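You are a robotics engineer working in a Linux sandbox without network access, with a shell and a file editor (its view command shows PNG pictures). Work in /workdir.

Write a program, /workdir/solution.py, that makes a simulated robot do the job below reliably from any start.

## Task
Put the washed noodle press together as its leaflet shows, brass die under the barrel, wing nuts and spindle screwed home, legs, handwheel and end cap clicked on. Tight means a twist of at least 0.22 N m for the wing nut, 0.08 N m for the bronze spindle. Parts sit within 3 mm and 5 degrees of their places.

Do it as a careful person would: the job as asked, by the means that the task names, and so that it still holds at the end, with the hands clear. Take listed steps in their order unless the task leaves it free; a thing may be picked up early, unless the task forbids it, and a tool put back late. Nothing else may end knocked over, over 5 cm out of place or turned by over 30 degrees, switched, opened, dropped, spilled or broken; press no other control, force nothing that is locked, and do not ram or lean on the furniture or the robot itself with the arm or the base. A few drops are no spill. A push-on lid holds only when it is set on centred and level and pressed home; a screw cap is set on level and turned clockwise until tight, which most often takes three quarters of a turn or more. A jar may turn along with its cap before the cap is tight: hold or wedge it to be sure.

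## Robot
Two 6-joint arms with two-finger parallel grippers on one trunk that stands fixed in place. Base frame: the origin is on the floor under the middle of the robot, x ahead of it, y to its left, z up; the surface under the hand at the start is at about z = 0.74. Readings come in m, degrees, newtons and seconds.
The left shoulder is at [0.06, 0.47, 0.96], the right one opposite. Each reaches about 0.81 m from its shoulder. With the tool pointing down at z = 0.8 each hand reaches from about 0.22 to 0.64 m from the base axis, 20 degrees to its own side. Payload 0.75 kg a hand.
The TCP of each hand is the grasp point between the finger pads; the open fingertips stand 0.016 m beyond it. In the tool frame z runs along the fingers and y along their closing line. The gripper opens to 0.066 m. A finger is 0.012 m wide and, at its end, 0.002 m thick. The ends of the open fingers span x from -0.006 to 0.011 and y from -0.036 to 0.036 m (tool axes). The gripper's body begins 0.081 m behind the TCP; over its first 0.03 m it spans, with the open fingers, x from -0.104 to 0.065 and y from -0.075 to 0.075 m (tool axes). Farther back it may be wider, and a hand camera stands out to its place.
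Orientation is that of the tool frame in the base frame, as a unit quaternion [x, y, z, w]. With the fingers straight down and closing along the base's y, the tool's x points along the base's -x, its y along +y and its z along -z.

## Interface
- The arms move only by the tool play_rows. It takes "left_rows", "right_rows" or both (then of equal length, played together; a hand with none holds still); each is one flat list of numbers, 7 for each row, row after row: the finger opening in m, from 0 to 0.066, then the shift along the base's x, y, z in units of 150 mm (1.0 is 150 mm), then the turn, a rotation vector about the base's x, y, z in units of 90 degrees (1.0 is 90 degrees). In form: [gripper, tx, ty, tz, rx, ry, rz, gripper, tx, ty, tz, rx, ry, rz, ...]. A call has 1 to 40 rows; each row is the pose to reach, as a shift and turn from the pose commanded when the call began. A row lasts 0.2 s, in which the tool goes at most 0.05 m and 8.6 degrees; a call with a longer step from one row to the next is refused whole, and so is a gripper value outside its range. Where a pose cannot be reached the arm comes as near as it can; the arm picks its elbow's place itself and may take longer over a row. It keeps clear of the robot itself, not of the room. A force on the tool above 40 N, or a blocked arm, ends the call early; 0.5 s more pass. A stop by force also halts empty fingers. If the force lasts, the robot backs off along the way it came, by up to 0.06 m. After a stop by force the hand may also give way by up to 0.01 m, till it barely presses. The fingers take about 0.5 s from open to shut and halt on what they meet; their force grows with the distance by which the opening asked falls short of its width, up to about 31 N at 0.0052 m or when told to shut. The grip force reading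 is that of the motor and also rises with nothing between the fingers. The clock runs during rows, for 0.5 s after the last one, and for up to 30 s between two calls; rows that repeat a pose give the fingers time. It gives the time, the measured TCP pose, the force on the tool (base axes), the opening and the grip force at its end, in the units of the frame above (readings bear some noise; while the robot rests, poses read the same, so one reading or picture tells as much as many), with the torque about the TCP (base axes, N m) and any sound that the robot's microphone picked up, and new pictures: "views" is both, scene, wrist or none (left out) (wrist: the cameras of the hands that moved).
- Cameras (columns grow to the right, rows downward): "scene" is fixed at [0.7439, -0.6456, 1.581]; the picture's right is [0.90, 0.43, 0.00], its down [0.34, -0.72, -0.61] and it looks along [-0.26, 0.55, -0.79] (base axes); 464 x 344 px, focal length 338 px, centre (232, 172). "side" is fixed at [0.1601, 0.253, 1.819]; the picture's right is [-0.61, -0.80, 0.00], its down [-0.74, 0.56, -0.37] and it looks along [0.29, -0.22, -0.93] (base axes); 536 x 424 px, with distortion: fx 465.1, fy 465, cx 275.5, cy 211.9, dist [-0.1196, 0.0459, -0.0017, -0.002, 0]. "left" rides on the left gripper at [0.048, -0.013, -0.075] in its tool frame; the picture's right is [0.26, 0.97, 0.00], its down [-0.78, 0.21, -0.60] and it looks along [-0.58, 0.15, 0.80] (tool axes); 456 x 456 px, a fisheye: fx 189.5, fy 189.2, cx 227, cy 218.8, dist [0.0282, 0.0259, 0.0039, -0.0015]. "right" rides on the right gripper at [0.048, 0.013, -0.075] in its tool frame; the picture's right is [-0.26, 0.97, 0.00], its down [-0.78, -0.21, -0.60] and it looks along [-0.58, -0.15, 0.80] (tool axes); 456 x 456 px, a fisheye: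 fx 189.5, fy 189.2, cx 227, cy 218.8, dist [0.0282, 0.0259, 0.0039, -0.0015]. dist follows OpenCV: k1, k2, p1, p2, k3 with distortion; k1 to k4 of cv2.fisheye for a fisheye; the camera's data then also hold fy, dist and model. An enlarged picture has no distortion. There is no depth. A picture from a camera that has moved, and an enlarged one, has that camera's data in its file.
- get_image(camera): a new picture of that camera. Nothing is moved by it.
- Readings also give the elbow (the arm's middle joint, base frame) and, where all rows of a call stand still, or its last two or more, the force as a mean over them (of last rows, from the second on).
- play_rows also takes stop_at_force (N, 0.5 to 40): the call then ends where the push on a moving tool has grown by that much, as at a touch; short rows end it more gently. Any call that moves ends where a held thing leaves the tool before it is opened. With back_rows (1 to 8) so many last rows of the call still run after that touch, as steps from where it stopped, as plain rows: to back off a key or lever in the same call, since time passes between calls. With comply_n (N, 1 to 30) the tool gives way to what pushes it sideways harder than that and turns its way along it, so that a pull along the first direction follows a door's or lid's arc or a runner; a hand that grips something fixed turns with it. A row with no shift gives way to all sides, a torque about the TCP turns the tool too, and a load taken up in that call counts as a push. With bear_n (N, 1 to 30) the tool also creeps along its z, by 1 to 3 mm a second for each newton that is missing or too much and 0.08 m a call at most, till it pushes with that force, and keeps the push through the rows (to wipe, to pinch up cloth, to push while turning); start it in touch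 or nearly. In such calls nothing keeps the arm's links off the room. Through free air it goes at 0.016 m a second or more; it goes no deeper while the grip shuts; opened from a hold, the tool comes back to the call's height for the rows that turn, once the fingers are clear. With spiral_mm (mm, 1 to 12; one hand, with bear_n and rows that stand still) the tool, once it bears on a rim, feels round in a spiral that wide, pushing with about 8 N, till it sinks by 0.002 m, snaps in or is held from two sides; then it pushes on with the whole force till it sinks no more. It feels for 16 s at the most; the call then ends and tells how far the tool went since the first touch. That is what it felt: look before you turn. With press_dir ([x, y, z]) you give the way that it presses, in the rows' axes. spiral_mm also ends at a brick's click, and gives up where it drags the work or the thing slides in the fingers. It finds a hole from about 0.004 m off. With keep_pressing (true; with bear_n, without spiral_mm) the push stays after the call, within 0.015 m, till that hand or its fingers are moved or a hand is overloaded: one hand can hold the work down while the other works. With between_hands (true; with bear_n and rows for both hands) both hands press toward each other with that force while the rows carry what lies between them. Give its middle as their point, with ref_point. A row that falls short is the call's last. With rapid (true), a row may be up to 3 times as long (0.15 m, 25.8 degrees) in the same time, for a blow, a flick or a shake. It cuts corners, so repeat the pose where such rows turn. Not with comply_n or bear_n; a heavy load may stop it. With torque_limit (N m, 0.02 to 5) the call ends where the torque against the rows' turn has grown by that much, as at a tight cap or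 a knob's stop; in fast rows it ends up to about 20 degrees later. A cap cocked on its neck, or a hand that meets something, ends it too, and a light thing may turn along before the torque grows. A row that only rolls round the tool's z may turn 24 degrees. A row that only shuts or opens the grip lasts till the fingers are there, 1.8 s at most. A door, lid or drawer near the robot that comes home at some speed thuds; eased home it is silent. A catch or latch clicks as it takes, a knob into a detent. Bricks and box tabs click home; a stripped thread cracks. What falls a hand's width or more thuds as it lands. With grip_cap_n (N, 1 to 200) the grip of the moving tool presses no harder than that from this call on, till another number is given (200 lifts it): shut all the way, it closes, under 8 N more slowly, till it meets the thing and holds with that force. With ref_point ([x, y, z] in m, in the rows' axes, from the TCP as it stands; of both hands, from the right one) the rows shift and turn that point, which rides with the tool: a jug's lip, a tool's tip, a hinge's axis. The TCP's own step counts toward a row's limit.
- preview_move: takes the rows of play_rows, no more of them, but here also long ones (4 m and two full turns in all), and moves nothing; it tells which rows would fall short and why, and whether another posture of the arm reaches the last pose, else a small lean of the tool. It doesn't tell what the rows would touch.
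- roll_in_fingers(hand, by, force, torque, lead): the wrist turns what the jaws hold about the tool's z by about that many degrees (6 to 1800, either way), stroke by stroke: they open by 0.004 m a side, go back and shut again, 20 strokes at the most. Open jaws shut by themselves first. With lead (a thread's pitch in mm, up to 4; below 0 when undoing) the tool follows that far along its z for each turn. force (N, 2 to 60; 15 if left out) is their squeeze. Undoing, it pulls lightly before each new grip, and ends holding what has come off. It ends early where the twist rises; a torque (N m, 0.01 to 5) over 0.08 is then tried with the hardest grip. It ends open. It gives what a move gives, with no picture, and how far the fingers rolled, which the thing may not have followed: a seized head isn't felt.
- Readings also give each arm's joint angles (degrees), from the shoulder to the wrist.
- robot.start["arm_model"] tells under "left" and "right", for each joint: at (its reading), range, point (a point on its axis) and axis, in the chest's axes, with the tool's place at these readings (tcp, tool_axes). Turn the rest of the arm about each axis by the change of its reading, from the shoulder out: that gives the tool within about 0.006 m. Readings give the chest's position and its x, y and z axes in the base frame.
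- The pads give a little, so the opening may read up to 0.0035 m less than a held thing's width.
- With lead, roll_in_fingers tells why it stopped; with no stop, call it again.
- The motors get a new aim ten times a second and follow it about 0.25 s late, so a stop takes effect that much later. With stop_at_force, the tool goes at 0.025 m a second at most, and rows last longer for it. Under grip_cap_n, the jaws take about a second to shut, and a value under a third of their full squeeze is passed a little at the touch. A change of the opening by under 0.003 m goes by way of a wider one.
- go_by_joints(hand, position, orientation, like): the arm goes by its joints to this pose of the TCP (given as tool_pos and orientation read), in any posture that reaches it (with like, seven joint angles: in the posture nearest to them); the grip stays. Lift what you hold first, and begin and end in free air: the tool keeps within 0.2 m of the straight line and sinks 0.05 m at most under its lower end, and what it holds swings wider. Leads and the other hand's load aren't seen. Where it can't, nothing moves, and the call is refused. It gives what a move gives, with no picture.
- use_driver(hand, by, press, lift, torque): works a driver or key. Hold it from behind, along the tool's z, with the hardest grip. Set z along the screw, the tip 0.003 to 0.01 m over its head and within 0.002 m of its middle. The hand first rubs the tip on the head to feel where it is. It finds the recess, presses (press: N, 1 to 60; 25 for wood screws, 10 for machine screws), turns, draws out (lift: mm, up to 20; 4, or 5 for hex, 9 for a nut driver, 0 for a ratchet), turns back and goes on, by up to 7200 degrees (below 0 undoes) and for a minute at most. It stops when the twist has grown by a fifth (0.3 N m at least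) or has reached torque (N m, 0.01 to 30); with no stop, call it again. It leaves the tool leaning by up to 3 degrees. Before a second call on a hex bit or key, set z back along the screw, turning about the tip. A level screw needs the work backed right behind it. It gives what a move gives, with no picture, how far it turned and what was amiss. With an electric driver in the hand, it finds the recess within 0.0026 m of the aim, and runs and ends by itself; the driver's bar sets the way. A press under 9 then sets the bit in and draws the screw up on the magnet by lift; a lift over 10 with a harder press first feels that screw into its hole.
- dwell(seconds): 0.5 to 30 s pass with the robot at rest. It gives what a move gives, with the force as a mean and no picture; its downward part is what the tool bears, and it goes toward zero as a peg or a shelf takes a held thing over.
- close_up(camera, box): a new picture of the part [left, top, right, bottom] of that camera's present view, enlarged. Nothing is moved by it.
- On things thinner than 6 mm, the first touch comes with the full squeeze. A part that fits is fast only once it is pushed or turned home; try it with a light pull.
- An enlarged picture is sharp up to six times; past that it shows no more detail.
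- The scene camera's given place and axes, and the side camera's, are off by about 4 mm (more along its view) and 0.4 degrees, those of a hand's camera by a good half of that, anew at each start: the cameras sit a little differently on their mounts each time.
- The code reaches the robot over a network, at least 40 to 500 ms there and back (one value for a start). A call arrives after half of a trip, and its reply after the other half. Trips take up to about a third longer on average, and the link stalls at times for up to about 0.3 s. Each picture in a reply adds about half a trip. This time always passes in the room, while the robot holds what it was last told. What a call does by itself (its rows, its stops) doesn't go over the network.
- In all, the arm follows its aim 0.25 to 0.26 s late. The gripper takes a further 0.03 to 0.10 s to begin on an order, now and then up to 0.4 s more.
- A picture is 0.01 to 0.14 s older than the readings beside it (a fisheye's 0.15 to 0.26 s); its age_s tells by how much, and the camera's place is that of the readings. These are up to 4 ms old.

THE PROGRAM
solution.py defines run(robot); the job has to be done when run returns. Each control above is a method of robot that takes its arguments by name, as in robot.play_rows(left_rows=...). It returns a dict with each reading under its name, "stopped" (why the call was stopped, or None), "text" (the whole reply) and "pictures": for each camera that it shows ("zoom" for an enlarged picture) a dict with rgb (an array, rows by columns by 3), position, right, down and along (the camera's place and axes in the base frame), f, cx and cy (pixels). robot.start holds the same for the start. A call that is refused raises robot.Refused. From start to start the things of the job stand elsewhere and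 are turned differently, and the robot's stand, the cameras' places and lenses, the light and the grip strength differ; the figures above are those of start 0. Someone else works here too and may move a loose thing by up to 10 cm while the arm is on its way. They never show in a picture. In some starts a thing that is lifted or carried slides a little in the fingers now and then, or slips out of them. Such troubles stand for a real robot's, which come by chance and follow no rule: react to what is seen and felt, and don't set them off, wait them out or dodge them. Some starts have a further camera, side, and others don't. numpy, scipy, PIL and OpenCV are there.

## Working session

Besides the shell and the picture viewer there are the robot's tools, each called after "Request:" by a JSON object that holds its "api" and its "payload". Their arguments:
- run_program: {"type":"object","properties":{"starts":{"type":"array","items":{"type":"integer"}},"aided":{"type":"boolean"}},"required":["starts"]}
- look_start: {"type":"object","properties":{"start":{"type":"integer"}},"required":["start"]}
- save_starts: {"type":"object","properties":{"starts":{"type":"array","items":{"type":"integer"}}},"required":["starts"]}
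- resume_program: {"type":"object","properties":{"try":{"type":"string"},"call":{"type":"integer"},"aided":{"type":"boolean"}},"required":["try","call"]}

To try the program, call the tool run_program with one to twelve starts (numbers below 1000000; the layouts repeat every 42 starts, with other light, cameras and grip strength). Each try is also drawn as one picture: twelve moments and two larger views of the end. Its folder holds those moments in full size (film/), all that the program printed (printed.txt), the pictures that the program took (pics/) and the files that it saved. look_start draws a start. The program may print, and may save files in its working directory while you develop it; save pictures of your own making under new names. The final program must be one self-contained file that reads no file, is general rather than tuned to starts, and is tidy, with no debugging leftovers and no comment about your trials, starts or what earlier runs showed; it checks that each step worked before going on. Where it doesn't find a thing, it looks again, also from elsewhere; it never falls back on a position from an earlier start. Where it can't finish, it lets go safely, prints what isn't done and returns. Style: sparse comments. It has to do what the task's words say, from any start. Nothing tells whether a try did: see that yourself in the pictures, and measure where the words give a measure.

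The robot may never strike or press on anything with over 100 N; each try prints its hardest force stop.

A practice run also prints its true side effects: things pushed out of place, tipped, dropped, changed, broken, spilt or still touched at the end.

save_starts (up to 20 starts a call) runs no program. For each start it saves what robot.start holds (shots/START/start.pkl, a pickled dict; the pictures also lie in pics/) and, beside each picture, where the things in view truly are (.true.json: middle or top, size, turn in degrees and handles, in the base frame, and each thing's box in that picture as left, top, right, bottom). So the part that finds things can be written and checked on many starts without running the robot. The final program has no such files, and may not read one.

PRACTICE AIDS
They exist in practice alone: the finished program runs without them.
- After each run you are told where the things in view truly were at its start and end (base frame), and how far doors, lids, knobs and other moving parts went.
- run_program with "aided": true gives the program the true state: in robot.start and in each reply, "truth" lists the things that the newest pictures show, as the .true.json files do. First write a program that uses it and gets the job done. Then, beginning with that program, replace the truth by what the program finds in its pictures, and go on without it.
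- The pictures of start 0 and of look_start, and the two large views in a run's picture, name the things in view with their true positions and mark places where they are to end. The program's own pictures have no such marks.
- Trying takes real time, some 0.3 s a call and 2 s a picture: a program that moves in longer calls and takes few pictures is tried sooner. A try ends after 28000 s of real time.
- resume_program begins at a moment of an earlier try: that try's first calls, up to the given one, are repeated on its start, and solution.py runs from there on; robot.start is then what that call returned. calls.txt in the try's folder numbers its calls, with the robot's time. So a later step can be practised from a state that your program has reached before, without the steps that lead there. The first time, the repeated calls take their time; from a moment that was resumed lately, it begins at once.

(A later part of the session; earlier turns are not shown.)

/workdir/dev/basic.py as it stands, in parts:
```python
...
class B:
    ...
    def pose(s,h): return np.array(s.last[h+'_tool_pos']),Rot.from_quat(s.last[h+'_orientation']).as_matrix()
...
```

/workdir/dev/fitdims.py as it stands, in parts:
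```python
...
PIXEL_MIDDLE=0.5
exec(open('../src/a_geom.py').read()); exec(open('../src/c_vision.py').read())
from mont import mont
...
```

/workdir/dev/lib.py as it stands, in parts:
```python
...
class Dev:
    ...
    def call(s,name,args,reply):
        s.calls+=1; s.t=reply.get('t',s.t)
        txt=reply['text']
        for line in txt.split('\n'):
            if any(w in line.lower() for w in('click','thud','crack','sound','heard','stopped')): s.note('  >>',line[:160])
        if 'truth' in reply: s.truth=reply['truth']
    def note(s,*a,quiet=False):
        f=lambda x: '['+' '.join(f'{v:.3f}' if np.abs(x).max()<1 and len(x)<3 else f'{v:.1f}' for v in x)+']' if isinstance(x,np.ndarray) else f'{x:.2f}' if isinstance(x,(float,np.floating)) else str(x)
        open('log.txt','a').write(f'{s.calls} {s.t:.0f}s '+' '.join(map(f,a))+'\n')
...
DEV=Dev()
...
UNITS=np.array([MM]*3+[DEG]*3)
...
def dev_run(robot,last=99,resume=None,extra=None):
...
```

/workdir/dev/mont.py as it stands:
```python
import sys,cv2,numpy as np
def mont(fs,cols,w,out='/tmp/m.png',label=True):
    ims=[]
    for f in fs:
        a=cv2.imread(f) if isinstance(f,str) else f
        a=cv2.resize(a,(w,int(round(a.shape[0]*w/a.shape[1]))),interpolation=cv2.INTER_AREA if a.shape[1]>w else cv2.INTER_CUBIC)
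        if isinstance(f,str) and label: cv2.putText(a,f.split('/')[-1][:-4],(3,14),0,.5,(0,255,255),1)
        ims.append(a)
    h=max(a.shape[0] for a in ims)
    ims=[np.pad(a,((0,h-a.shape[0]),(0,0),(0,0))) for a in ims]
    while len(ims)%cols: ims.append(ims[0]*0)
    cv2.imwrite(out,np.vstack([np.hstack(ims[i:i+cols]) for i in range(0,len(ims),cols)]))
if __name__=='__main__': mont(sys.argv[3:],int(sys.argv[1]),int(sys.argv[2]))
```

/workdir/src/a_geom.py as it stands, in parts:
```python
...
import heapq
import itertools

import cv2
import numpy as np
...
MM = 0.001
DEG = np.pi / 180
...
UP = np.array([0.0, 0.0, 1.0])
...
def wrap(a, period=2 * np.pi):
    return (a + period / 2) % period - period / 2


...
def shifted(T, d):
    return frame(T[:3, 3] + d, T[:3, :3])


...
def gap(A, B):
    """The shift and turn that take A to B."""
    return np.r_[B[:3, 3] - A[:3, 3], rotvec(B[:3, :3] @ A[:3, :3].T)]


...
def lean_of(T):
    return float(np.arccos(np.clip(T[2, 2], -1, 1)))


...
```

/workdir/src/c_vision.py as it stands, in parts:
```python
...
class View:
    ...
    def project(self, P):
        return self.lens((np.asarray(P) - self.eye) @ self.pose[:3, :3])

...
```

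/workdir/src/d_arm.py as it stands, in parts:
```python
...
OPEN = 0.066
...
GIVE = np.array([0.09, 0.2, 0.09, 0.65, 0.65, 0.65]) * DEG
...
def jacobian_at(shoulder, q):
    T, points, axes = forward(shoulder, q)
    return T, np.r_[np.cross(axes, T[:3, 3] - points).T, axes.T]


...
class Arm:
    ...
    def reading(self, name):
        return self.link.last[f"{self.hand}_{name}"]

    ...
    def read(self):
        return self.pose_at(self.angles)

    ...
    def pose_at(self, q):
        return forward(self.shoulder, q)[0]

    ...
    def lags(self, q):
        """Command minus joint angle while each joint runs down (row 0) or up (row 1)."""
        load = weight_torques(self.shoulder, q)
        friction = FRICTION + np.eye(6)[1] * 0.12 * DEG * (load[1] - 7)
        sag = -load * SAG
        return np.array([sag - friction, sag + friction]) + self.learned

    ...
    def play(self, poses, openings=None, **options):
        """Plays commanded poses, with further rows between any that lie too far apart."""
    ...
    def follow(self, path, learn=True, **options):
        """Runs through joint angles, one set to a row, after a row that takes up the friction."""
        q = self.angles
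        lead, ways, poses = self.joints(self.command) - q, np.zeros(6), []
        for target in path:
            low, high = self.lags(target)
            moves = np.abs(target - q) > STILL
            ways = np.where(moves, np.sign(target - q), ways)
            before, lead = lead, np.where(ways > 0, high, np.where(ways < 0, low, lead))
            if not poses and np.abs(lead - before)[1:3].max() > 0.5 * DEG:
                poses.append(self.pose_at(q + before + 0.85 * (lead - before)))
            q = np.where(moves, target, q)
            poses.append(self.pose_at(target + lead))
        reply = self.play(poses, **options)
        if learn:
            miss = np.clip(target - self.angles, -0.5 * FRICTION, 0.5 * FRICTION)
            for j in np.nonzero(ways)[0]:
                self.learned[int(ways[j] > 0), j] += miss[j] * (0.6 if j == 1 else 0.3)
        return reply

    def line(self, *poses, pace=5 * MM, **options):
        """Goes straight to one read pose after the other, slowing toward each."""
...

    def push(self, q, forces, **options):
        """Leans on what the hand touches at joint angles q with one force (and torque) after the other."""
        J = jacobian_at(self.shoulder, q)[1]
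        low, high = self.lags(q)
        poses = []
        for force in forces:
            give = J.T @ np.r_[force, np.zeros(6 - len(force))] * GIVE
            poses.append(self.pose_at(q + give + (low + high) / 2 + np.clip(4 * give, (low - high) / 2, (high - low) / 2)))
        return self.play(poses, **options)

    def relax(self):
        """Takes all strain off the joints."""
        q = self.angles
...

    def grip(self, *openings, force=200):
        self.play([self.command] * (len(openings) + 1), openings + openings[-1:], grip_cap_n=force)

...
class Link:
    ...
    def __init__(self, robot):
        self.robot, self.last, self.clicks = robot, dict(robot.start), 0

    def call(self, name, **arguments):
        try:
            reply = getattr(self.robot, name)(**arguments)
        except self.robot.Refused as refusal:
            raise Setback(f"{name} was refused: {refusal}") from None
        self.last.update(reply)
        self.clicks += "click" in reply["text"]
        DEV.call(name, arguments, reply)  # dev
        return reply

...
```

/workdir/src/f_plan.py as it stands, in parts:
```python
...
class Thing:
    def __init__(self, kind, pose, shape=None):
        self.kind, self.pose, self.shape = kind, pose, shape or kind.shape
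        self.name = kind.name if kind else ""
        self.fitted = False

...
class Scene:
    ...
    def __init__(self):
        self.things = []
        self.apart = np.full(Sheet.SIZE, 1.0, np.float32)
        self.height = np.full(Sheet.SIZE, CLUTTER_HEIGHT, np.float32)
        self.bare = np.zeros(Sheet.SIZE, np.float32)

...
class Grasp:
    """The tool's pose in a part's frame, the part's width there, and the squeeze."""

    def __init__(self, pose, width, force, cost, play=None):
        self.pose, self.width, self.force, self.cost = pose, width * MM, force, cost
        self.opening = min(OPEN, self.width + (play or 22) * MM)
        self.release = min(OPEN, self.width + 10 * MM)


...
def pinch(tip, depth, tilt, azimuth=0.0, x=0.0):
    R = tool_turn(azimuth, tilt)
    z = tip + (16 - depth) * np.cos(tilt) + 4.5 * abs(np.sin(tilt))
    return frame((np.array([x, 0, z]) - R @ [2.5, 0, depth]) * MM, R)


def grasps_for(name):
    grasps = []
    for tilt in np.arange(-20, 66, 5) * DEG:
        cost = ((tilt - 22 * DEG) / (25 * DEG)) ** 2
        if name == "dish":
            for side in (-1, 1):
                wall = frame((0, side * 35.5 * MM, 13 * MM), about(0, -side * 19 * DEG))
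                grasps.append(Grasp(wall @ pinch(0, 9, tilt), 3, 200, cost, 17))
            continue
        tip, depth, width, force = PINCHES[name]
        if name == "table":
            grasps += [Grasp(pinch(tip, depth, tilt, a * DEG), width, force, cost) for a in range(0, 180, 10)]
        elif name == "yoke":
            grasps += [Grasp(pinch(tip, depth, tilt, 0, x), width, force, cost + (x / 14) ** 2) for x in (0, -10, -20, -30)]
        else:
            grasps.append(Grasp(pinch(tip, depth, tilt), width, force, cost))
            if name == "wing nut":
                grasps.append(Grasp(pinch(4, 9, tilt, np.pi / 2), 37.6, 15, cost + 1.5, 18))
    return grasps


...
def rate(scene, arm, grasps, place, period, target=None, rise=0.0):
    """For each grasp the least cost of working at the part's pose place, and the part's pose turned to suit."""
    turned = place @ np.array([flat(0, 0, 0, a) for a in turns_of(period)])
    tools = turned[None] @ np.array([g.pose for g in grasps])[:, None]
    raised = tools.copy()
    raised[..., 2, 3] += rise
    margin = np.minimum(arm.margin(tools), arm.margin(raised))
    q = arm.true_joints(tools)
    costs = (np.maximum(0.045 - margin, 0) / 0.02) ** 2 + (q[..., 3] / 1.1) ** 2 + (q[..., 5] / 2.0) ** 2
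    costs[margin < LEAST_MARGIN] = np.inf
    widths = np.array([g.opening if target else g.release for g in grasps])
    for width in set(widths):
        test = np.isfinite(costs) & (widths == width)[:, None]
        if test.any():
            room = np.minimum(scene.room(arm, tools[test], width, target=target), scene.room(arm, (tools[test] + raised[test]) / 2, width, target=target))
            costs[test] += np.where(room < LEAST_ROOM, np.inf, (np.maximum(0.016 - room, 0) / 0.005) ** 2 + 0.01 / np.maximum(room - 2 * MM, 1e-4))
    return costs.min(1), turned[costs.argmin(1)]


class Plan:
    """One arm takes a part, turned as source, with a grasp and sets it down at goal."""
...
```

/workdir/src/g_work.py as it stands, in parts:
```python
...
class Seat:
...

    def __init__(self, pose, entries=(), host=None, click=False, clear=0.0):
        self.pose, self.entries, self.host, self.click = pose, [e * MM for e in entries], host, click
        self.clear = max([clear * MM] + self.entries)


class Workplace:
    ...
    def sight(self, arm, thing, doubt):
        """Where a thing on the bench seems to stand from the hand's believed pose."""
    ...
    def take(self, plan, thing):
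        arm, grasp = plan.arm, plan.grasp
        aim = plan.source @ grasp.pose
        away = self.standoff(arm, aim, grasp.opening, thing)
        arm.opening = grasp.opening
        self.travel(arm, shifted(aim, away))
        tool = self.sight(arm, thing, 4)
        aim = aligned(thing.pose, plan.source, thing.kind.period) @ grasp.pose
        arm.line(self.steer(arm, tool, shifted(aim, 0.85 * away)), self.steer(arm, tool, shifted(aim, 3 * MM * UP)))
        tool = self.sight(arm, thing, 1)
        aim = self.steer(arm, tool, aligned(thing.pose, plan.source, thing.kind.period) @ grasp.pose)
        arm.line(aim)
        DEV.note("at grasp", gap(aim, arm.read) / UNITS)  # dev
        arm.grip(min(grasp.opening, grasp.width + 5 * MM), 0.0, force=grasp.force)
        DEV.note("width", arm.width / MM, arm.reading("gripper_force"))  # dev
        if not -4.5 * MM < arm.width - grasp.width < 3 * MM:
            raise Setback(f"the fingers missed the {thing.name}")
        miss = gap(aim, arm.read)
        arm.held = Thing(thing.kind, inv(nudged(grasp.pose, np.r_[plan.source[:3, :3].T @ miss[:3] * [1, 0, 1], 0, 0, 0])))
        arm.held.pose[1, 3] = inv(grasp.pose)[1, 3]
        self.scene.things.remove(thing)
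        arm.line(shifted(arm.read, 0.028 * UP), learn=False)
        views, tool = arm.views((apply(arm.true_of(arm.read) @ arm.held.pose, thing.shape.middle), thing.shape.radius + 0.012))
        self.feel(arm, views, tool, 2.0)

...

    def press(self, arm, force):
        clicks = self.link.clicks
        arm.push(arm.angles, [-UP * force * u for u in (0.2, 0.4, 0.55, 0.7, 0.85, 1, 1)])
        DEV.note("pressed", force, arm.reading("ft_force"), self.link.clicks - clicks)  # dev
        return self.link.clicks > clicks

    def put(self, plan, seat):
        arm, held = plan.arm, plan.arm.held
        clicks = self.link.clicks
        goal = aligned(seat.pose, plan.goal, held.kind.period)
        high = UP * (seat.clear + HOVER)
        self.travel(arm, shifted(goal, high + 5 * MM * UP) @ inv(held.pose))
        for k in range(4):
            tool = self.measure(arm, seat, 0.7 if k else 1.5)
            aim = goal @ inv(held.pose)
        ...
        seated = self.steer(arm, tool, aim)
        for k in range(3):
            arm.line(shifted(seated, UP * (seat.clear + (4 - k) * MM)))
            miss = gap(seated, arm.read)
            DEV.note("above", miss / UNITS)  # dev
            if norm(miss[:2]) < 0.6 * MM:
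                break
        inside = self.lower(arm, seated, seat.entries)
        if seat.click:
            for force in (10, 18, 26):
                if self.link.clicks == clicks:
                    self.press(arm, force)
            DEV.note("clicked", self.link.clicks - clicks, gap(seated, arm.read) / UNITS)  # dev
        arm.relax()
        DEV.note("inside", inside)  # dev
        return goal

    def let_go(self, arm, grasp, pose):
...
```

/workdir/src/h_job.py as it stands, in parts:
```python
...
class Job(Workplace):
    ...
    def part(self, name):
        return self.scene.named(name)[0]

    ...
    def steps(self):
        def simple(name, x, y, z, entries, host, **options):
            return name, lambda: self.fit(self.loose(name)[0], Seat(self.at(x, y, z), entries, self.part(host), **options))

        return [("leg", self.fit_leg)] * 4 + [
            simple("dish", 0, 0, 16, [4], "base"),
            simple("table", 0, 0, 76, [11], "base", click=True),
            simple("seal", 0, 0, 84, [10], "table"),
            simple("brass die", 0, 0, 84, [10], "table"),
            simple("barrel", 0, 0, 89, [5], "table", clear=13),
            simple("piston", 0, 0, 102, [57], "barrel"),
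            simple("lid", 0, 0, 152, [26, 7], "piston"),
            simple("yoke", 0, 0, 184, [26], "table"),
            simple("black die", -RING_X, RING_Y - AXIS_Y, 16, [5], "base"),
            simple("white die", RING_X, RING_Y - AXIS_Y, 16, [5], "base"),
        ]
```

View /tmp/m.png

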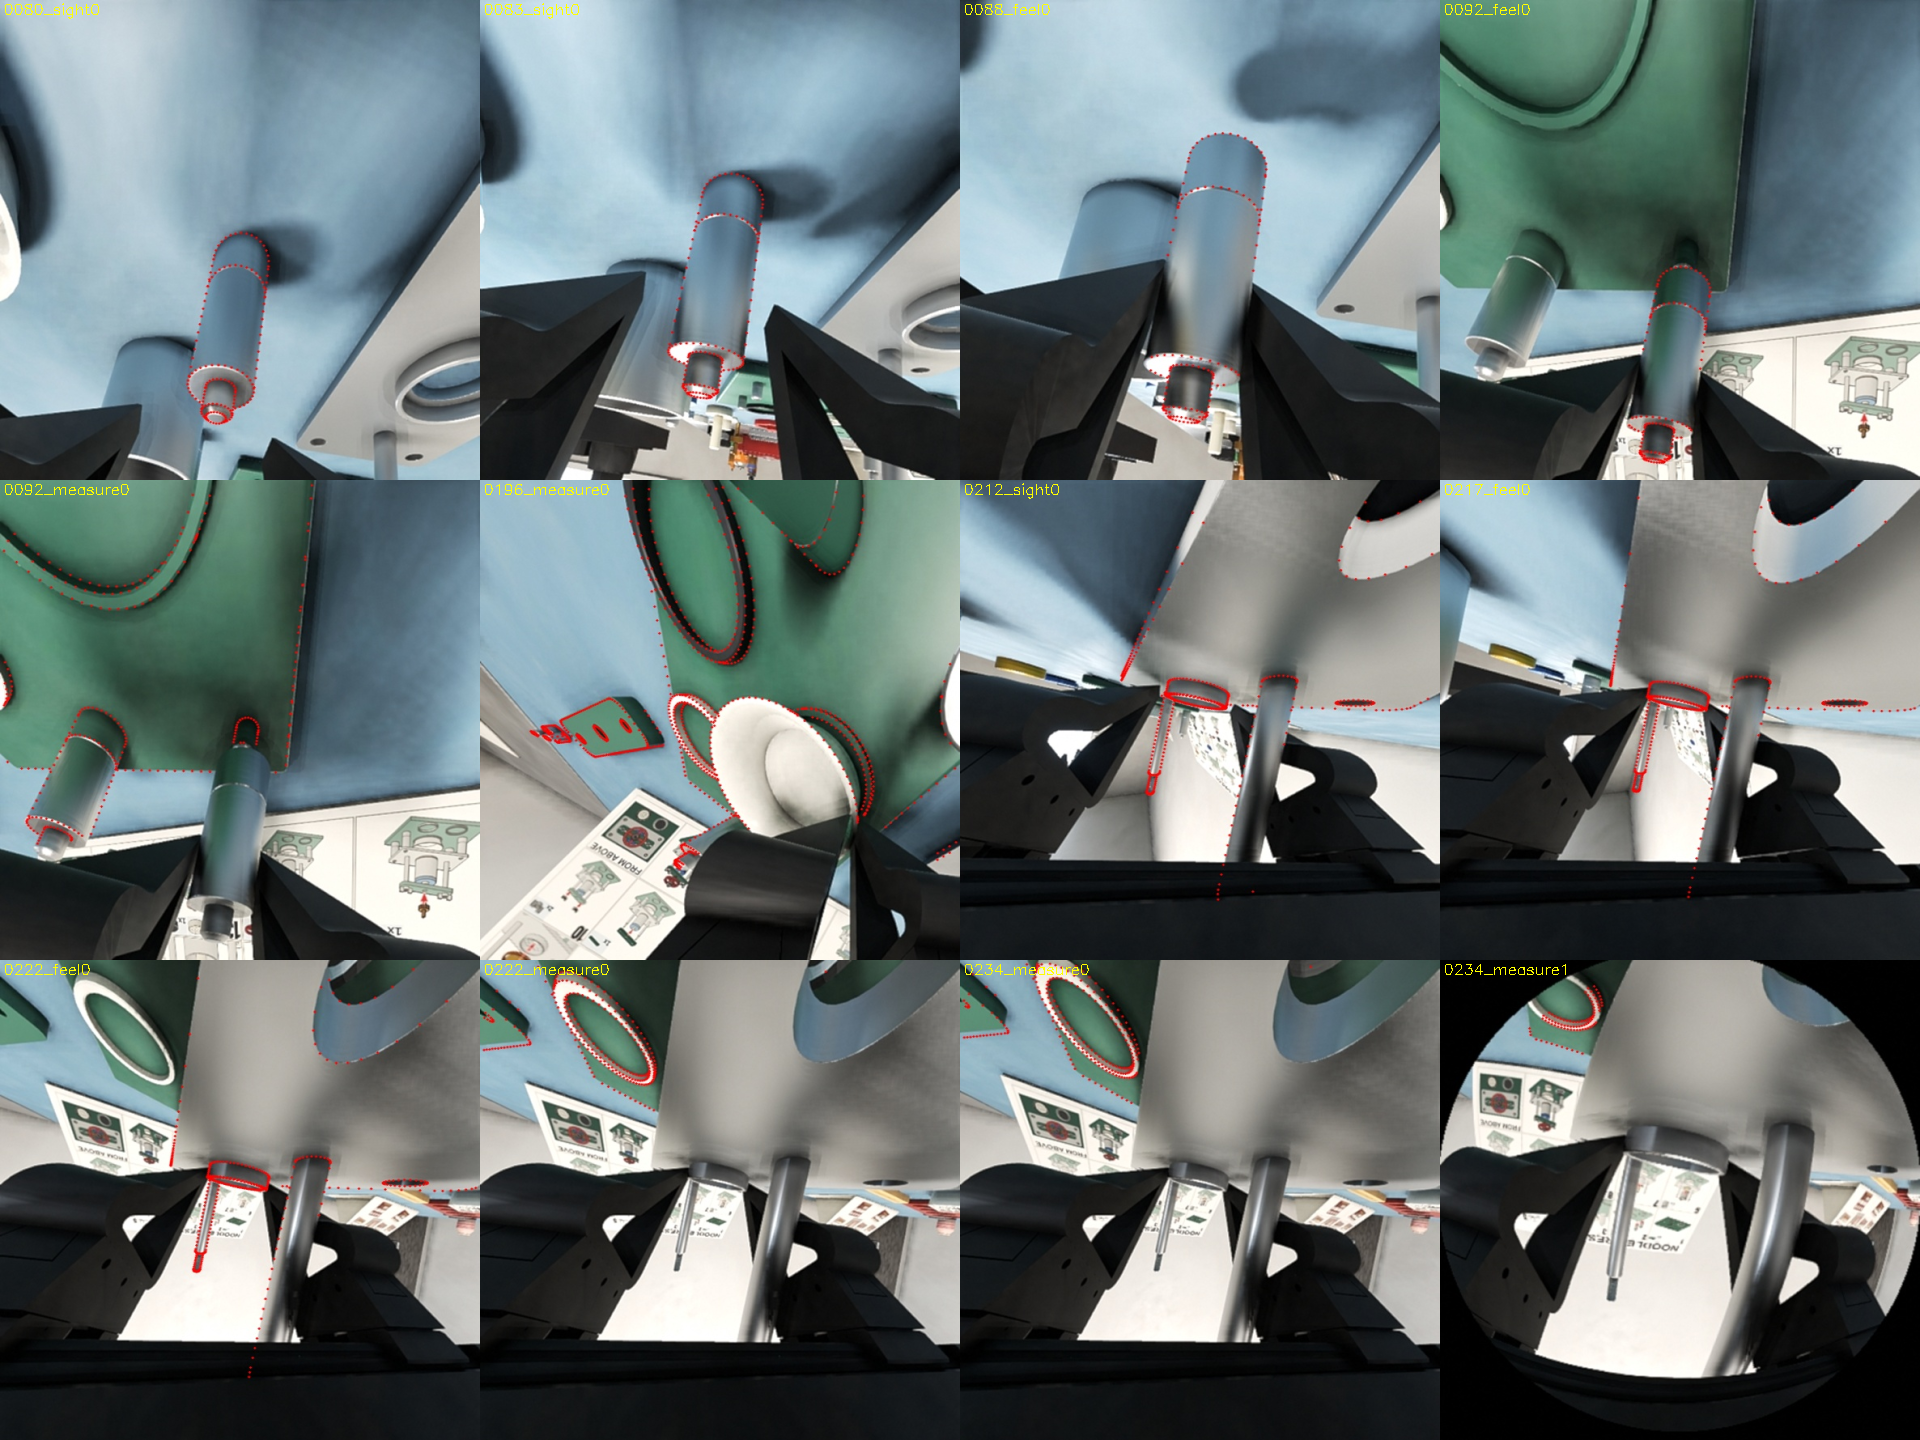

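```bash
cd /workdir; export OMP_NUM_THREADS=1; cat > dev/ed.py <<'E'
def ed(f,*pairs):
    p='/workdir/src/'+f if not f.startswith('/') else f; s=open(p).read()
    for a,b in zip(pairs[::2],pairs[1::2]):
        if isinstance(a,tuple):
            i=s.index(a[0]); j=s.index(a[1],i+1) if a[1] else len(s); s=s[:i]+b+s[j:]
        else:
            assert s.count(a)==1,(s.count(a),a); s=s.replace(a,b)
    open(p,'w').write(s)
E
cd dev; python3 - <<'E'
from ed import ed
ed('d_arm.py',('    def push(self','    def grip(self'),'''    def push(self, q, forces, **options):
        """Leans on what the hand touches at joint angles q with one force (and torque) after the other."""
        J = jacobian_at(self.shoulder, q)[1]
        low, high = self.lags(q)
        poses = []
        for force in forces:
            give = J.T @ np.r_[force, np.zeros(6 - len(force))] * GIVE
            command = q + give + (low + high) / 2 + np.clip(2 * give, (low - high) / 2, (high - low) / 2)
            poses.append(self.pose_at(np.clip(command, *JOINT_LIMITS)))
        return self.play(poses, **options)

''',
'STILL = ','JOINT_LIMITS = np.array([[-170, -170, 3, -170, -100, -174], [170, -9.1, 165, 170, 125, 174]]) * DEG\nSTILL = ',
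'poses.append(self.pose_at(target + lead))','poses.append(self.pose_at(np.clip(target + lead, *JOINT_LIMITS)))',
'''self.clicks += "click" in reply["text"]''','''for line in reply["text"].splitlines():
            if line.startswith("heard"):
                self.sounds += re.findall("snap|pop|crack|thud", line)''',
'self.robot, self.last, self.clicks = robot, dict(robot.start), 0','self.robot, self.last, self.sounds = robot, dict(robot.start), []')
ed('a_geom.py','import itertools\n','import itertools\nimport re\n')
ed('f_plan.py','(q[..., 5] / 2.0) ** 2\n','(q[..., 5] / 2.0) ** 2 + 0.03 / np.maximum(margin, 1e-4)\n',
'''            grasps += [Grasp(pinch(tip, depth, tilt, 0, x), width, force, cost + (x / 14) ** 2) for x in (0, -10, -20, -30)]
''','''            for x, skew in itertools.product((0, -12, -24), np.array([0, -14, 14, -28, 28, -40, 40]) * DEG):
                across = width / np.cos(skew) + 11 * abs(np.tan(skew))
                grasps.append(Grasp(pinch(tip, depth, tilt, skew, x), across, force, cost + (x / 12) ** 2 + (skew / 0.16) ** 2, give=across - width))
''',
'''    def __init__(self, pose, width, force, cost, play=None):
        self.pose, self.width, self.force, self.cost = pose, width * MM, force, cost
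        self.opening = min(OPEN, self.width + (play or 22) * MM)
''','''    def __init__(self, pose, width, force, cost, play=22, give=0.0):
        self.pose, self.width, self.force, self.cost, self.give = pose, width * MM, force, cost, give * MM
        self.opening = min(OPEN, self.width + play * MM)
''',
'''            if name == "wing nut":''','''            if name == "barrel":
                grasps.append(Grasp(pinch(52, 8, tilt), width, force, cost + 0.5))
            if name == "wing nut":''')
ed('g_work.py',('    def press(self','    def put(self'),'''    def clicked(self, since):
        """Whether the last that was heard of a catch, after so many sounds, is that it took."""
        return [s for s in self.link.sounds[since:] if s in ("snap", "pop")][-1:] == ["snap"]

    def press(self, arm, since, most):
        """Presses down, harder by steps until a catch takes, and eases off slowly."""
        q, force = arm.angles, 0.0
        for level in (6, 11, 17, 24):
            if self.clicked(since) or level > most:
                break
            arm.push(q, [-UP * f for f in np.linspace(force, level, 5)[1:]])
            q, force = arm.angles, level
            DEV.note("pressed", force, arm.reading("ft_force"))  # dev
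        if force:
            arm.push(q, [-UP * f for f in np.linspace(force, 1.5, int(force / 2) + 2)[1:]])

''',
'        clicks = self.link.clicks\n        goal','        since = len(self.link.sounds)\n        goal',
('        if seat.click:','        DEV.note("inside"'),'''        if seat.force:
            self.press(arm, since, seat.force)
            DEV.note("clicked", self.clicked(since), gap(seated, arm.read) / UNITS)  # dev
''',
'''host=None, click=False, clear=0.0):
        self.pose, self.entries, self.host, self.click = pose, [e * MM for e in entries], host, click
''','''host=None, click=False, clear=0.0, force=0):
        self.pose, self.entries, self.host, self.click = pose, [e * MM for e in entries], host, click
        self.force = 24 if click else force
''',
'if not -4.5 * MM < arm.width - grasp.width < 3 * MM:','if not -4.5 * MM - grasp.give < arm.width - grasp.width < 3 * MM + grasp.give / 2:')
ed('h_job.py','"base", click=True),','"base", force=6),')
E
sed -i "s/if any(w in line.lower() for w in('click','thud','crack','sound','heard','stopped'))/if any(w in line.lower() for w in('heard','stopped','reach'))/" lib.py
cat > ../solution.py <<'E'
import sys; sys.path.insert(0,'/workdir/dev')
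from lib import *
def yoke_test(job):
    th=job.part('yoke'); arm=job.arms[1]
    for skew in (14,28,40):
        G=[g for g in grasps_for('yoke') if abs(abs(wrap(np.arctan2(*(g.pose[:2,1][::-1]))-np.pi/2,np.pi))/DEG-skew)<1]
        c,src=rate(job.scene,arm,G,th.pose,np.pi,th,.03); c=c+[g.cost for g in G]; k=c.argmin()
        DEV.note('YOKE',skew,c[k],180-lean_of(G[k].pose)/DEG,G[k].width/MM,G[k].pose[:3,3]/MM)
        if not np.isfinite(c[k]): continue
        try: job.take(Plan(0,arm,G[k],src[k],src[k]),th)
        except Gone as e: DEV.note(e)
        job.link.call('close_up',camera='scene',box=[int(x) for x in np.r_[job.fixed['scene'].project(th.pose[:3,3])-40,job.fixed['scene'].project(th.pose[:3,3])+40]])
        arm.line(shifted(arm.read,-.029*UP)); th=job.let_go(arm,G[k],th.pose)
        try: job.sight(arm,th,6)
        except Gone as e: DEV.note(e); break
def run(robot):
    if os.getcwd().endswith('start17'): dev_run(robot,last=0,extra=yoke_test)
    else: dev_run(robot,last=12)
E
python3 s8.py 0,5,9,14,17 | sed 's/leg.*table/table/; s/seal.*barre/barre/; s/pisto.*yoke/yoke/'
```

```text
0 (22s) [0.66, 0.68] 6 table:l45/15 barre:l40/11 yoke:r30/34>r50/13 wing :r55/12 wing :r35/7 spind:r45/5 handw:r50/8 end c:r50/11 black:r30/8 white:r35/10
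5 (40s) [0.62, 0.72] -14 table:l55/22 barre:l30/7 yoke:r30/45>l30/7 wing :r0/22>l45/8 wing :r40/17 spind:r55/7 handw:r55/11 end c:r55/16 black:r30/8 white:r35/9
9 (28s) [0.74, 0.63] -180 table:l40/69>l55/27 barre:r35/9 yoke:r45/34 wing :r20/7 wing :r40/12 spindle none handw:r35/6 end c:r35/9 black die none white:r10/19>l30/8
14 (13s) [0.74, 0.72] -97 table:l55/32 barre:r50/17 yoke:r50/23 wing :r40/12 wing :r50/36>l50/10 spind:r55/7 handw:r55/10 end c:r50/15 black:l30/8 white:r30/8
17 (34s) [0.66, 0.65] -90 table:l45/18 barre:l35/10 yoke:r55/32 wing :r30/7 wing :r50/9 spind:r40/5 handw:r45/7 end c:r45/10 black:r25/7 white:XXXX(69,57)
```

Request:
{"api": "run_program", "payload": {"starts": [0,15,7,18,17]}}

```text
start 0: the program ran to its end; ended at 892 s after 430 calls; force stops 0; side effects: np yoke is still touched; picture: runs/014_start0/film.png
truly, at the start (base frame, m): green press base middle [0.539, -0.014, 0.756], turned 6.0 degrees; white catch dish middle [0.345, 0.292, 0.754], turned -90.0 degrees; press table middle [0.584, 0.266, 0.807], turned -90.0 degrees; brass die middle [0.332, 0.028, 0.749], turned -100.0 degrees; black die middle [0.368, -0.051, 0.749], turned -59.0 degrees; white die middle [0.319, -0.162, 0.749], turned 93.0 degrees; orange seal middle [0.306, 0.111, 0.752], turned -83.0 degrees; steel barrel middle [0.352, 0.195, 0.775], turned -85.0 degrees; cream piston middle [0.468, -0.157, 0.778], turned -93.0 degrees; blue barrel lid middle [0.498, -0.235, 0.748], turned -84.0 degrees; green yoke middle [0.617, -0.209, 0.747], turned -82.0 degrees; steel leg middle [0.385, 0.364, 0.775], turned 67.0 degrees; steel leg middle [0.492, 0.226, 0.775], turned -46.0 degrees; steel leg middle [0.466, 0.164, 0.775],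 turned -92.0 degrees; steel leg middle [0.389, 0.05, 0.775], turned 47.0 degrees; wing nut middle [0.332, -0.231, 0.749], turned -157.0 degrees
truly, at the end (base frame, m): green press base middle [0.539, -0.014, 0.756], turned 6.0 degrees; white catch dish middle [0.536, 0.015, 0.77], turned 6.0 degrees; press table middle [0.536, 0.015, 0.883], turned -174.0 degrees; brass die middle [0.536, 0.015, 0.833], turned -85.0 degrees; black die middle [0.368, -0.051, 0.749], turned -59.0 degrees; white die middle [0.319, -0.162, 0.749], turned 93.0 degrees; orange seal middle [0.535, 0.015, 0.826], turned 130.0 degrees; steel barrel middle [0.535, 0.014, 0.864], turned 40.0 degrees; cream piston middle [0.534, 0.014, 0.88], turned -143.0 degrees; blue barrel lid middle [0.535, 0.015, 0.901], turned -169.0 degrees; green yoke middle [0.616, -0.208, 0.772], turned -95.0 degrees; steel leg middle [0.619, -0.012, 0.792], turned -17.0 degrees; steel leg middle [0.612, 0.059, 0.792], turned 27.0 degrees; steel leg middle [0.46, -0.028, 0.792], turned -46.0 degrees; wing nut middle [0.332, -0.231, 0.749], turned -157.0 degrees; wing nut middle [0.439, -0.147, 0.749], turned -43.0 degrees
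FAIL Gone('the yoke is not in the hand as it should be') calls 430 t 892 real 819 cpu 67

start 15: the program ran to its end; ended at 699 s after 408 calls; force stops 0; side effects: none; picture: runs/014_start15/film.png
truly, at the start (base frame, m): green press base middle [0.469, 0.113, 0.756], turned -94.0 degrees; white catch dish middle [0.347, 0.425, 0.754], turned -103.0 degrees; press table middle [0.57, 0.36, 0.807], turned -91.0 degrees; brass die middle [0.292, 0.081, 0.749], turned -92.0 degrees; black die middle [0.327, -0.153, 0.749], turned -159.0 degrees; white die middle [0.303, -0.058, 0.749], turned 63.0 degrees; orange seal middle [0.32, 0.159, 0.752], turned -90.0 degrees; steel barrel middle [0.343, 0.296, 0.775], turned -106.0 degrees; cream piston middle [0.442, -0.154, 0.778], turned -88.0 degrees; blue barrel lid middle [0.502, -0.069, 0.748], turned 13.0 degrees; green yoke middle [0.611, -0.132, 0.747], turned -87.0 degrees; steel leg middle [0.443, 0.438, 0.775], turned -57.0 degrees; steel leg middle [0.48, 0.313, 0.775], turned -88.0 degrees; steel leg middle [0.457, 0.374, 0.775], turned 135.0 degrees; steel leg middle [0.438, 0.323, 0.775], turned 37.0 degrees; wing nut middle [0.312, -0.286, 0.749], turned -117.0 degrees
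truly, at the end (base frame, m): green press base middle [0.469, 0.113, 0.756], turned -94.0 degrees; white catch dish middle [0.5, 0.11, 0.77], turned 151.0 degrees; press table middle [0.5, 0.111, 0.883], turned -94.0 degrees; brass die middle [0.5, 0.111, 0.833], turned -86.0 degrees; black die middle [0.327, -0.153, 0.749], turned -159.0 degrees; white die middle [0.303, -0.058, 0.749], turned 63.0 degrees; orange seal middle [0.499, 0.11, 0.826], turned -86.0 degrees; steel barrel middle [0.499, 0.111, 0.864], turned -80.0 degrees; cream piston middle [0.499, 0.11, 0.88], turned -22.0 degrees; blue barrel lid middle [0.498, 0.111, 0.901], turned 0.0 degrees; green yoke middle [0.611, 0.155, 0.758], turned -82.0 degrees; steel leg middle [0.53, 0.028, 0.792], turned -1.0 degrees; steel leg middle [0.469, 0.193, 0.792], turned -82.0 degrees; steel leg middle [0.541, 0.188, 0.792], turned 121.0 degrees; steel leg middle [0.458, 0.033, 0.792], turned -29.0 degrees; wing nut middle [0.312, -0.286, 0.749], turned -117.0 degrees
ok calls 408 t 698 real 703 cpu 66

start 7: the program ran to its end; ended at 295 s after 178 calls; force stops 0; side effects: none; picture: runs/014_start7/film.png
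truly, at the start (base frame, m): green press base middle [0.516, -0.012, 0.756], turned -2.0 degrees; white catch dish middle [0.332, 0.332, 0.754], turned -174.0 degrees; press table middle [0.576, 0.225, 0.807], turned 76.0 degrees; brass die middle [0.293, 0.02, 0.749], turned 172.0 degrees; black die middle [0.337, -0.262, 0.749], turned -138.0 degrees; white die middle [0.313, -0.127, 0.749], turned -64.0 degrees; orange seal middle [0.352, 0.098, 0.752], turned -86.0 degrees; steel barrel middle [0.323, 0.214, 0.775], turned -77.0 degrees; cream piston middle [0.609, -0.357, 0.778], turned 157.0 degrees; blue barrel lid middle [0.463, -0.223, 0.748], turned 87.0 degrees; green yoke middle [0.561, -0.202, 0.747], turned -117.0 degrees; steel leg middle [0.415, 0.367, 0.775], turned -108.0 degrees; steel leg middle [0.476, 0.277, 0.775], turned 73.0 degrees; steel leg middle [0.411, 0.241, 0.775], turned -92.0 degrees; steel leg middle [0.454, 0.192, 0.775], turned -49.0 degrees; wing nut middle [0.38, -0.188, 0.749], turned -93.0 degrees
truly, at the end (base frame, m): green press base middle [0.516, -0.012, 0.756], turned -2.0 degrees; white catch dish middle [0.371, 0.281, 0.754], turned -175.0 degrees; press table middle [0.576, 0.225, 0.807], turned 76.0 degrees; brass die middle [0.293, 0.02, 0.749], turned 172.0 degrees; black die middle [0.337, -0.262, 0.749], turned -138.0 degrees; white die middle [0.313, -0.127, 0.749], turned -64.0 degrees; orange seal middle [0.352, 0.098, 0.752], turned -86.0 degrees; steel barrel middle [0.323, 0.214, 0.775], turned -77.0 degrees; cream piston middle [0.609, -0.357, 0.778], turned 157.0 degrees; blue barrel lid middle [0.463, -0.223, 0.748], turned 87.0 degrees; green yoke middle [0.561, -0.202, 0.747], turned -117.0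 degrees; steel leg middle [0.596, -0.021, 0.792], turned 150.0 degrees; steel leg middle [0.436, -0.015, 0.792], turned -9.0 degrees; steel leg middle [0.598, 0.051, 0.792], turned -6.0 degrees; steel leg middle [0.439, 0.057, 0.792], turned -61.0 degrees; wing nut middle [0.38, -0.188, 0.749], turned -93.0 degrees
FAIL Gone('the dish is not where it was') calls 178 t 294 real 298 cpu 27

start 18: the program ran to its end; ended at 313 s after 195 calls; force stops 0; side effects: none; picture: runs/014_start18/film.png
truly, at the start (base frame, m): green press base middle [0.481, -0.004, 0.756], turned -5.0 degrees; white catch dish middle [0.344, 0.284, 0.754], turned -113.0 degrees; press table middle [0.656, 0.318, 0.807], turned 177.0 degrees; brass die middle [0.306, -0.074, 0.749], turned -108.0 degrees; black die middle [0.306, 0.043, 0.749], turned 155.0 degrees; white die middle [0.327, -0.183, 0.749], turned -154.0 degrees; orange seal middle [0.314, 0.131, 0.752], turned -99.0 degrees; steel barrel middle [0.614, 0.172, 0.775], turned -16.0 degrees; cream piston middle [0.321, -0.283, 0.778], turned -7.0 degrees; blue barrel lid middle [0.473, -0.177, 0.748], turned -40.0 degrees; green yoke middle [0.572, -0.212, 0.747], turned -86.0 degrees; steel leg middle [0.494, 0.358, 0.775], turned -120.0 degrees; steel leg middle [0.472, 0.276, 0.775], turned -126.0 degrees; steel leg middle [0.407, 0.121, 0.775], turned -62.0 degrees; steel leg middle [0.501, 0.117, 0.775], turned -88.0 degrees; wing nut middle [0.635, -0.18, 0.749], turned 75.0 degrees
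truly, at the end (base frame, m): green press base middle [0.481, -0.004, 0.756], turned -5.0 degrees; white catch dish middle [0.484, 0.027, 0.77], turned -39.0 degrees; press table middle [0.68, 0.322, 0.807], turned 173.0 degrees; brass die middle [0.306, -0.074, 0.749], turned -108.0 degrees; black die middle [0.306, 0.043, 0.749], turned 155.0 degrees; white die middle [0.327, -0.183, 0.749], turned -154.0 degrees; orange seal middle [0.314, 0.131, 0.752], turned -99.0 degrees; steel barrel middle [0.614, 0.172, 0.775], turned -16.0 degrees; cream piston middle [0.321, -0.283, 0.778], turned -7.0 degrees; blue barrel lid middle [0.473, -0.177, 0.748], turned -40.0 degrees; green yoke middle [0.572, -0.212, 0.747], turned -86.0 degrees; steel leg middle [0.561, -0.016, 0.792], turned 98.0 degrees; steel leg middle [0.567, 0.055, 0.792], turned 138.0 degrees; steel leg middle [0.401, -0.003, 0.792], turned -97.0 degrees; steel leg middle [0.407, 0.069, 0.792], turned -93.0 degrees; wing nut middle [0.635, -0.18, 0.749], turned 75.0 degrees
FAIL Gone('the table is not where it was') calls 195 t 312 real 313 cpu 28

start 17: the program ran to its end; ended at 102 s after 55 calls; force stops 0; side effects: none; picture: runs/014_start17/film.png
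truly, at the start (base frame, m): green press base middle [0.495, -0.008, 0.756], turned -90.0 degrees; white catch dish middle [0.344, 0.304, 0.754], turned -74.0 degrees; press table middle [0.574, 0.267, 0.807], turned -90.0 degrees; brass die middle [0.289, 0.012, 0.749], turned -88.0 degrees; black die middle [0.357, 0.008, 0.749], turned 6.0 degrees; white die middle [0.635, -0.081, 0.749], turned 89.0 degrees; orange seal middle [0.338, 0.089, 0.752], turned -84.0 degrees; steel barrel middle [0.31, 0.203, 0.775], turned -94.0 degrees; cream piston middle [0.518, -0.197, 0.778], turned -118.0 degrees; blue barrel lid middle [0.384, -0.258, 0.748], turned -113.0 degrees; green yoke middle [0.652, -0.318, 0.747], turned -61.0 degrees; steel leg middle [0.483, 0.34, 0.775], turned -66.0 degrees; steel leg middle [0.443, 0.29, 0.775], turned -74.0 degrees; steel leg middle [0.44, 0.246, 0.775], turned -64.0 degrees; steel leg middle [0.484, 0.151, 0.775], turned 153.0 degrees; wing nut middle [0.357, -0.166, 0.749], turned -64.0 degrees
truly, at the end (base frame, m): green press base middle [0.495, -0.008, 0.756], turned -90.0 degrees; white catch dish middle [0.344, 0.304, 0.754], turned -74.0 degrees; press table middle [0.574, 0.267, 0.807], turned -90.0 degrees; brass die middle [0.289, 0.012, 0.749], turned -88.0 degrees; black die middle [0.357, 0.008, 0.749], turned 6.0 degrees; white die middle [0.635, -0.081, 0.749], turned 89.0 degrees; orange seal middle [0.338, 0.089, 0.752], turned -84.0 degrees; steel barrel middle [0.31, 0.203, 0.775], turned -94.0 degrees; cream piston middle [0.518, -0.197, 0.778], turned -118.0 degrees; blue barrel lid middle [0.384, -0.258, 0.748], turned -113.0 degrees; green yoke middle [0.653, -0.316, 0.747], turned -46.0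 degrees; steel leg middle [0.483, 0.34, 0.775], turned -66.0 degrees; steel leg middle [0.443, 0.29, 0.775], turned -74.0 degrees; steel leg middle [0.44, 0.246, 0.775], turned -64.0 degrees; steel leg middle [0.484, 0.151, 0.775], turned 153.0 degrees; wing nut middle [0.357, -0.166, 0.749], turned -64.0 degrees
ok calls 55 t 102 real 115 cpu 16
```

```bash
cd /workdir/runs; f() { grep -v -e found -e STATE -e '^ ' -e '^$' $1/log.txt | cut -c1-100; }; f 014_start18 | tail -8; echo; f 014_start17 | tail -n +10; echo; f 014_start15 | sed -n '/STEP 11/,$p'; echo;  f 014_start0 | sed -n '/STEP 6/,$p' | grep -e STEP -e PLAN -e wigg -e inspect -e '>>' -e width -e lowered
python3 /workdir/dev/mont.py 4 480 $(ls 014_start18/dbg/*sight* | tail -2) $(ls 014_start17/dbg/*feel*|head -2) $(ls 014_start0/dbg/*| tail -2) $(ls 014_start15/dbg/*measure0*| tail -1) $(ls 014_start15/dbg/*inspect*| tail -1)
```

```text
189 296s locate 0.68 826 [0.1 -0.0 0.2 0.1 0.2 -0.1]
189 296s inspect dish 0.84 158 [0.1 -0.0 -0.2 -0.5 0.2 -0.0]
189 296s === STEP 5 table
189 296s PLAN table left 24.00 False tilt 55.00 [0.484 0.034]
192 306s sight table 0.77 260 0.53 [-4.3 -1.6 -0.5 -0.2 0.1 -0.5]
195 312s sight table 0.31 260 0.32 [5.1 1.3 2.5 -0.4 0.5 -0.4]
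195 312s FAIL Traceback (most recent call last):
lib.Gone: the table is not where it was

38 76s YOKE 14 10.25 30.00 39.84 [-1.8 -0.4 19.4]
41 84s sight yoke 0.66 174 0.87 [-0.2 -0.1 2.7 0.5 0.1 -0.5]
44 88s sight yoke 0.66 166 0.73 [-0.3 -0.3 -0.1 0.1 -0.0 0.1]
45 89s at grasp [-0.2 -0.5 0.1 -0.0 0.1 0.0]
46 91s width 35.80 32.60
49 94s feel 0.29 164 [-1.0 0.1 1.0 -0.3 0.1 -0.5]
49 94s the yoke is not in the hand as it should be
55 102s sight yoke 0.25 176 0.57 [0.6 1.0 -0.0 0.0 0.0 0.2]
55 102s the yoke is not where it was

377 636s === STEP 11 yoke
377 636s PLAN yoke right 20.22 False tilt 50.00 [0.498 0.110]
380 652s sight yoke 0.74 193 0.86 [-2.0 -1.0 0.8 -0.3 0.2 0.0]
383 656s sight yoke 0.73 193 0.01 [0.3 0.3 0.5 0.0 -0.0 -0.2]
384 657s at grasp [0.1 -0.4 -0.0 -0.0 -0.1 -0.1]
385 659s width 35.70 33.20
388 662s feel 0.41 137 [-0.9 -1.9 1.1 0.1 0.1 0.3]
392 670s feel 0.43 139 [-1.3 -0.1 0.3 0.6 1.4 -0.7]
392 670s locate 0.63 766 [0.3 0.1 -0.6 -0.1 0.2 -0.0]
392 670s host 0.56 255 [-0.1 -0.3 -0.2]
392 670s hover [0.2 -1.0 -37.6 2.1 -0.0 0.1]
396 674s feel 0.37 140 [-0.2 0.1 -0.1 -0.1 -0.5 0.0]
396 674s locate 0.63 718 [0.3 0.3 -0.7 0.0 0.1 -0.0]
396 674s host 0.59 187 [-0.0 -0.3 -0.1]
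396 674s hover [1.2 -0.8 -28.3 0.1 -0.2 -0.1]
397 676s above [-1.3 0.1 28.2 -0.0 0.1 -0.0]
398 677s above [-1.0 -0.1 27.8 -0.2 -0.3 0.4]
399 678s above [0.5 1.1 27.9 0.1 -0.2 0.1]
400 680s lowered 21.50 [0.4 -0.2 27.8 0.1 -0.3 0.0]
401 684s wiggled 1.30 [1.5 0.6 27.6 0.4 -0.4 -0.3]
402 689s wiggled 2.20 [0.5 -0.0 27.5 0.4 -0.6 -0.0]
403 694s wiggled 3.20 [0.5 0.5 27.7 0.6 -0.7 0.1]
403 694s inside False
404 695s   >> heard: thud
408 698s locate 0.73 310 [0.6 0.7 -0.5 -0.1 0.2 0.0]
408 698s inspect yoke 0.24 176 [2.6 1.7 6.6 7.3 -1.6 -1.4]

259 502s === STEP 6 seal
259 502s PLAN seal left 14.90 False tilt 45.00 [0.533 0.013]
268 530s width 57.50 8.20
284 563s lowered 5.50 [0.3 -1.4 9.7 -0.4 -0.0 0.1]
285 568s wiggled 1.30 [0.4 -0.5 7.8 -0.2 -0.4 -0.0]
286 573s wiggled 2.20 [0.6 -0.9 8.0 -0.1 -0.1 0.1]
287 578s wiggled 3.20 [0.0 -1.0 9.1 -0.2 -0.6 -0.0]
292 583s inspect seal 0.76 123 [-0.5 1.2 0.7 -0.2 -0.1 0.0]
292 583s === STEP 7 brass die
292 583s PLAN brass die left 10.49 False tilt 45.00 [0.533 0.013]
300 604s width 42.90 30.30
315 630s lowered 5.50 [0.2 -0.4 8.0 0.1 -0.0 0.2]
316 635s wiggled 1.30 [-0.1 -0.3 7.0 -0.1 -0.3 -0.1]
317 636s lowered -1.50 [1.2 -1.0 4.2 -0.2 -0.4 0.2]
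318 641s wiggled 1.30 [1.0 -1.7 4.2 -0.4 -0.5 -0.0]
319 646s wiggled 2.20 [0.8 -0.9 4.0 -0.4 -0.5 -0.0]
320 651s wiggled 3.20 [0.6 -1.3 4.0 -0.4 -0.7 -0.1]
325 656s inspect brass die 0.70 47 [0.4 0.1 -0.7 1.3 0.2 -0.0]
325 656s === STEP 8 barrel
325 656s PLAN barrel left 10.80 False tilt 40.00 [0.533 0.013]
333 674s width 57.20 30.90
348 702s lowered 0.50 [0.4 0.1 0.8 0.1 0.1 -0.0]
353 708s inspect barrel 0.75 131 [-2.7 0.2 -0.5 0.4 2.0 0.0]
353 708s === STEP 9 piston
353 708s PLAN piston right 7.68 False tilt 55.00 [0.533 0.013]
362 735s width 16.50 30.80
376 758s lowered 52.50 [0.8 -0.3 53.3 0.3 -0.2 -0.1]
377 762s lowered -1.50 [-0.8 0.9 1.5 0.3 -0.3 -0.2]
382 768s inspect piston 0.72 41 [-1.1 0.8 0.9 0.9 -0.0 -0.0]
382 768s === STEP 10 lid
382 768s PLAN lid right 8.94 False tilt 45.00 [0.533 0.013]
390 786s width 55.70 30.60
404 811s lowered 21.50 [1.3 1.3 25.7 0.2 -0.6 0.3]
405 815s wiggled 1.30 [1.0 0.2 24.9 0.1 -0.4 0.1]
406 820s wiggled 2.20 [-0.6 0.2 20.7 0.0 0.1 -0.1]
407 823s lowered 2.50 [0.6 -0.6 6.6 0.1 -0.0 0.0]
408 828s wiggled 1.30 [1.8 -0.2 6.4 0.4 -0.5 -0.1]
409 832s wiggled 2.20 [1.3 -0.5 6.1 0.2 -0.2 -0.1]
410 837s wiggled 3.20 [0.6 -1.6 3.2 0.4 -0.2 -0.1]
411 839s lowered -1.50 [1.0 -1.0 3.1 0.2 -0.6 0.2]
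412 844s wiggled 1.30 [2.3 -0.8 1.9 0.4 -0.4 0.0]
413 849s wiggled 2.20 [2.1 -0.2 2.0 0.4 -0.3 -0.2]
414 854s wiggled 3.20 [1.5 -0.4 2.0 0.3 -0.6 -0.1]
419 859s inspect lid 0.81 101 [0.4 0.1 -0.1 0.3 -0.3 0.0]
419 859s === STEP 11 yoke
419 859s PLAN yoke right 34.82 True tilt 30.00 [0.420 -0.190]
427 888s width 35.90 31.30
```

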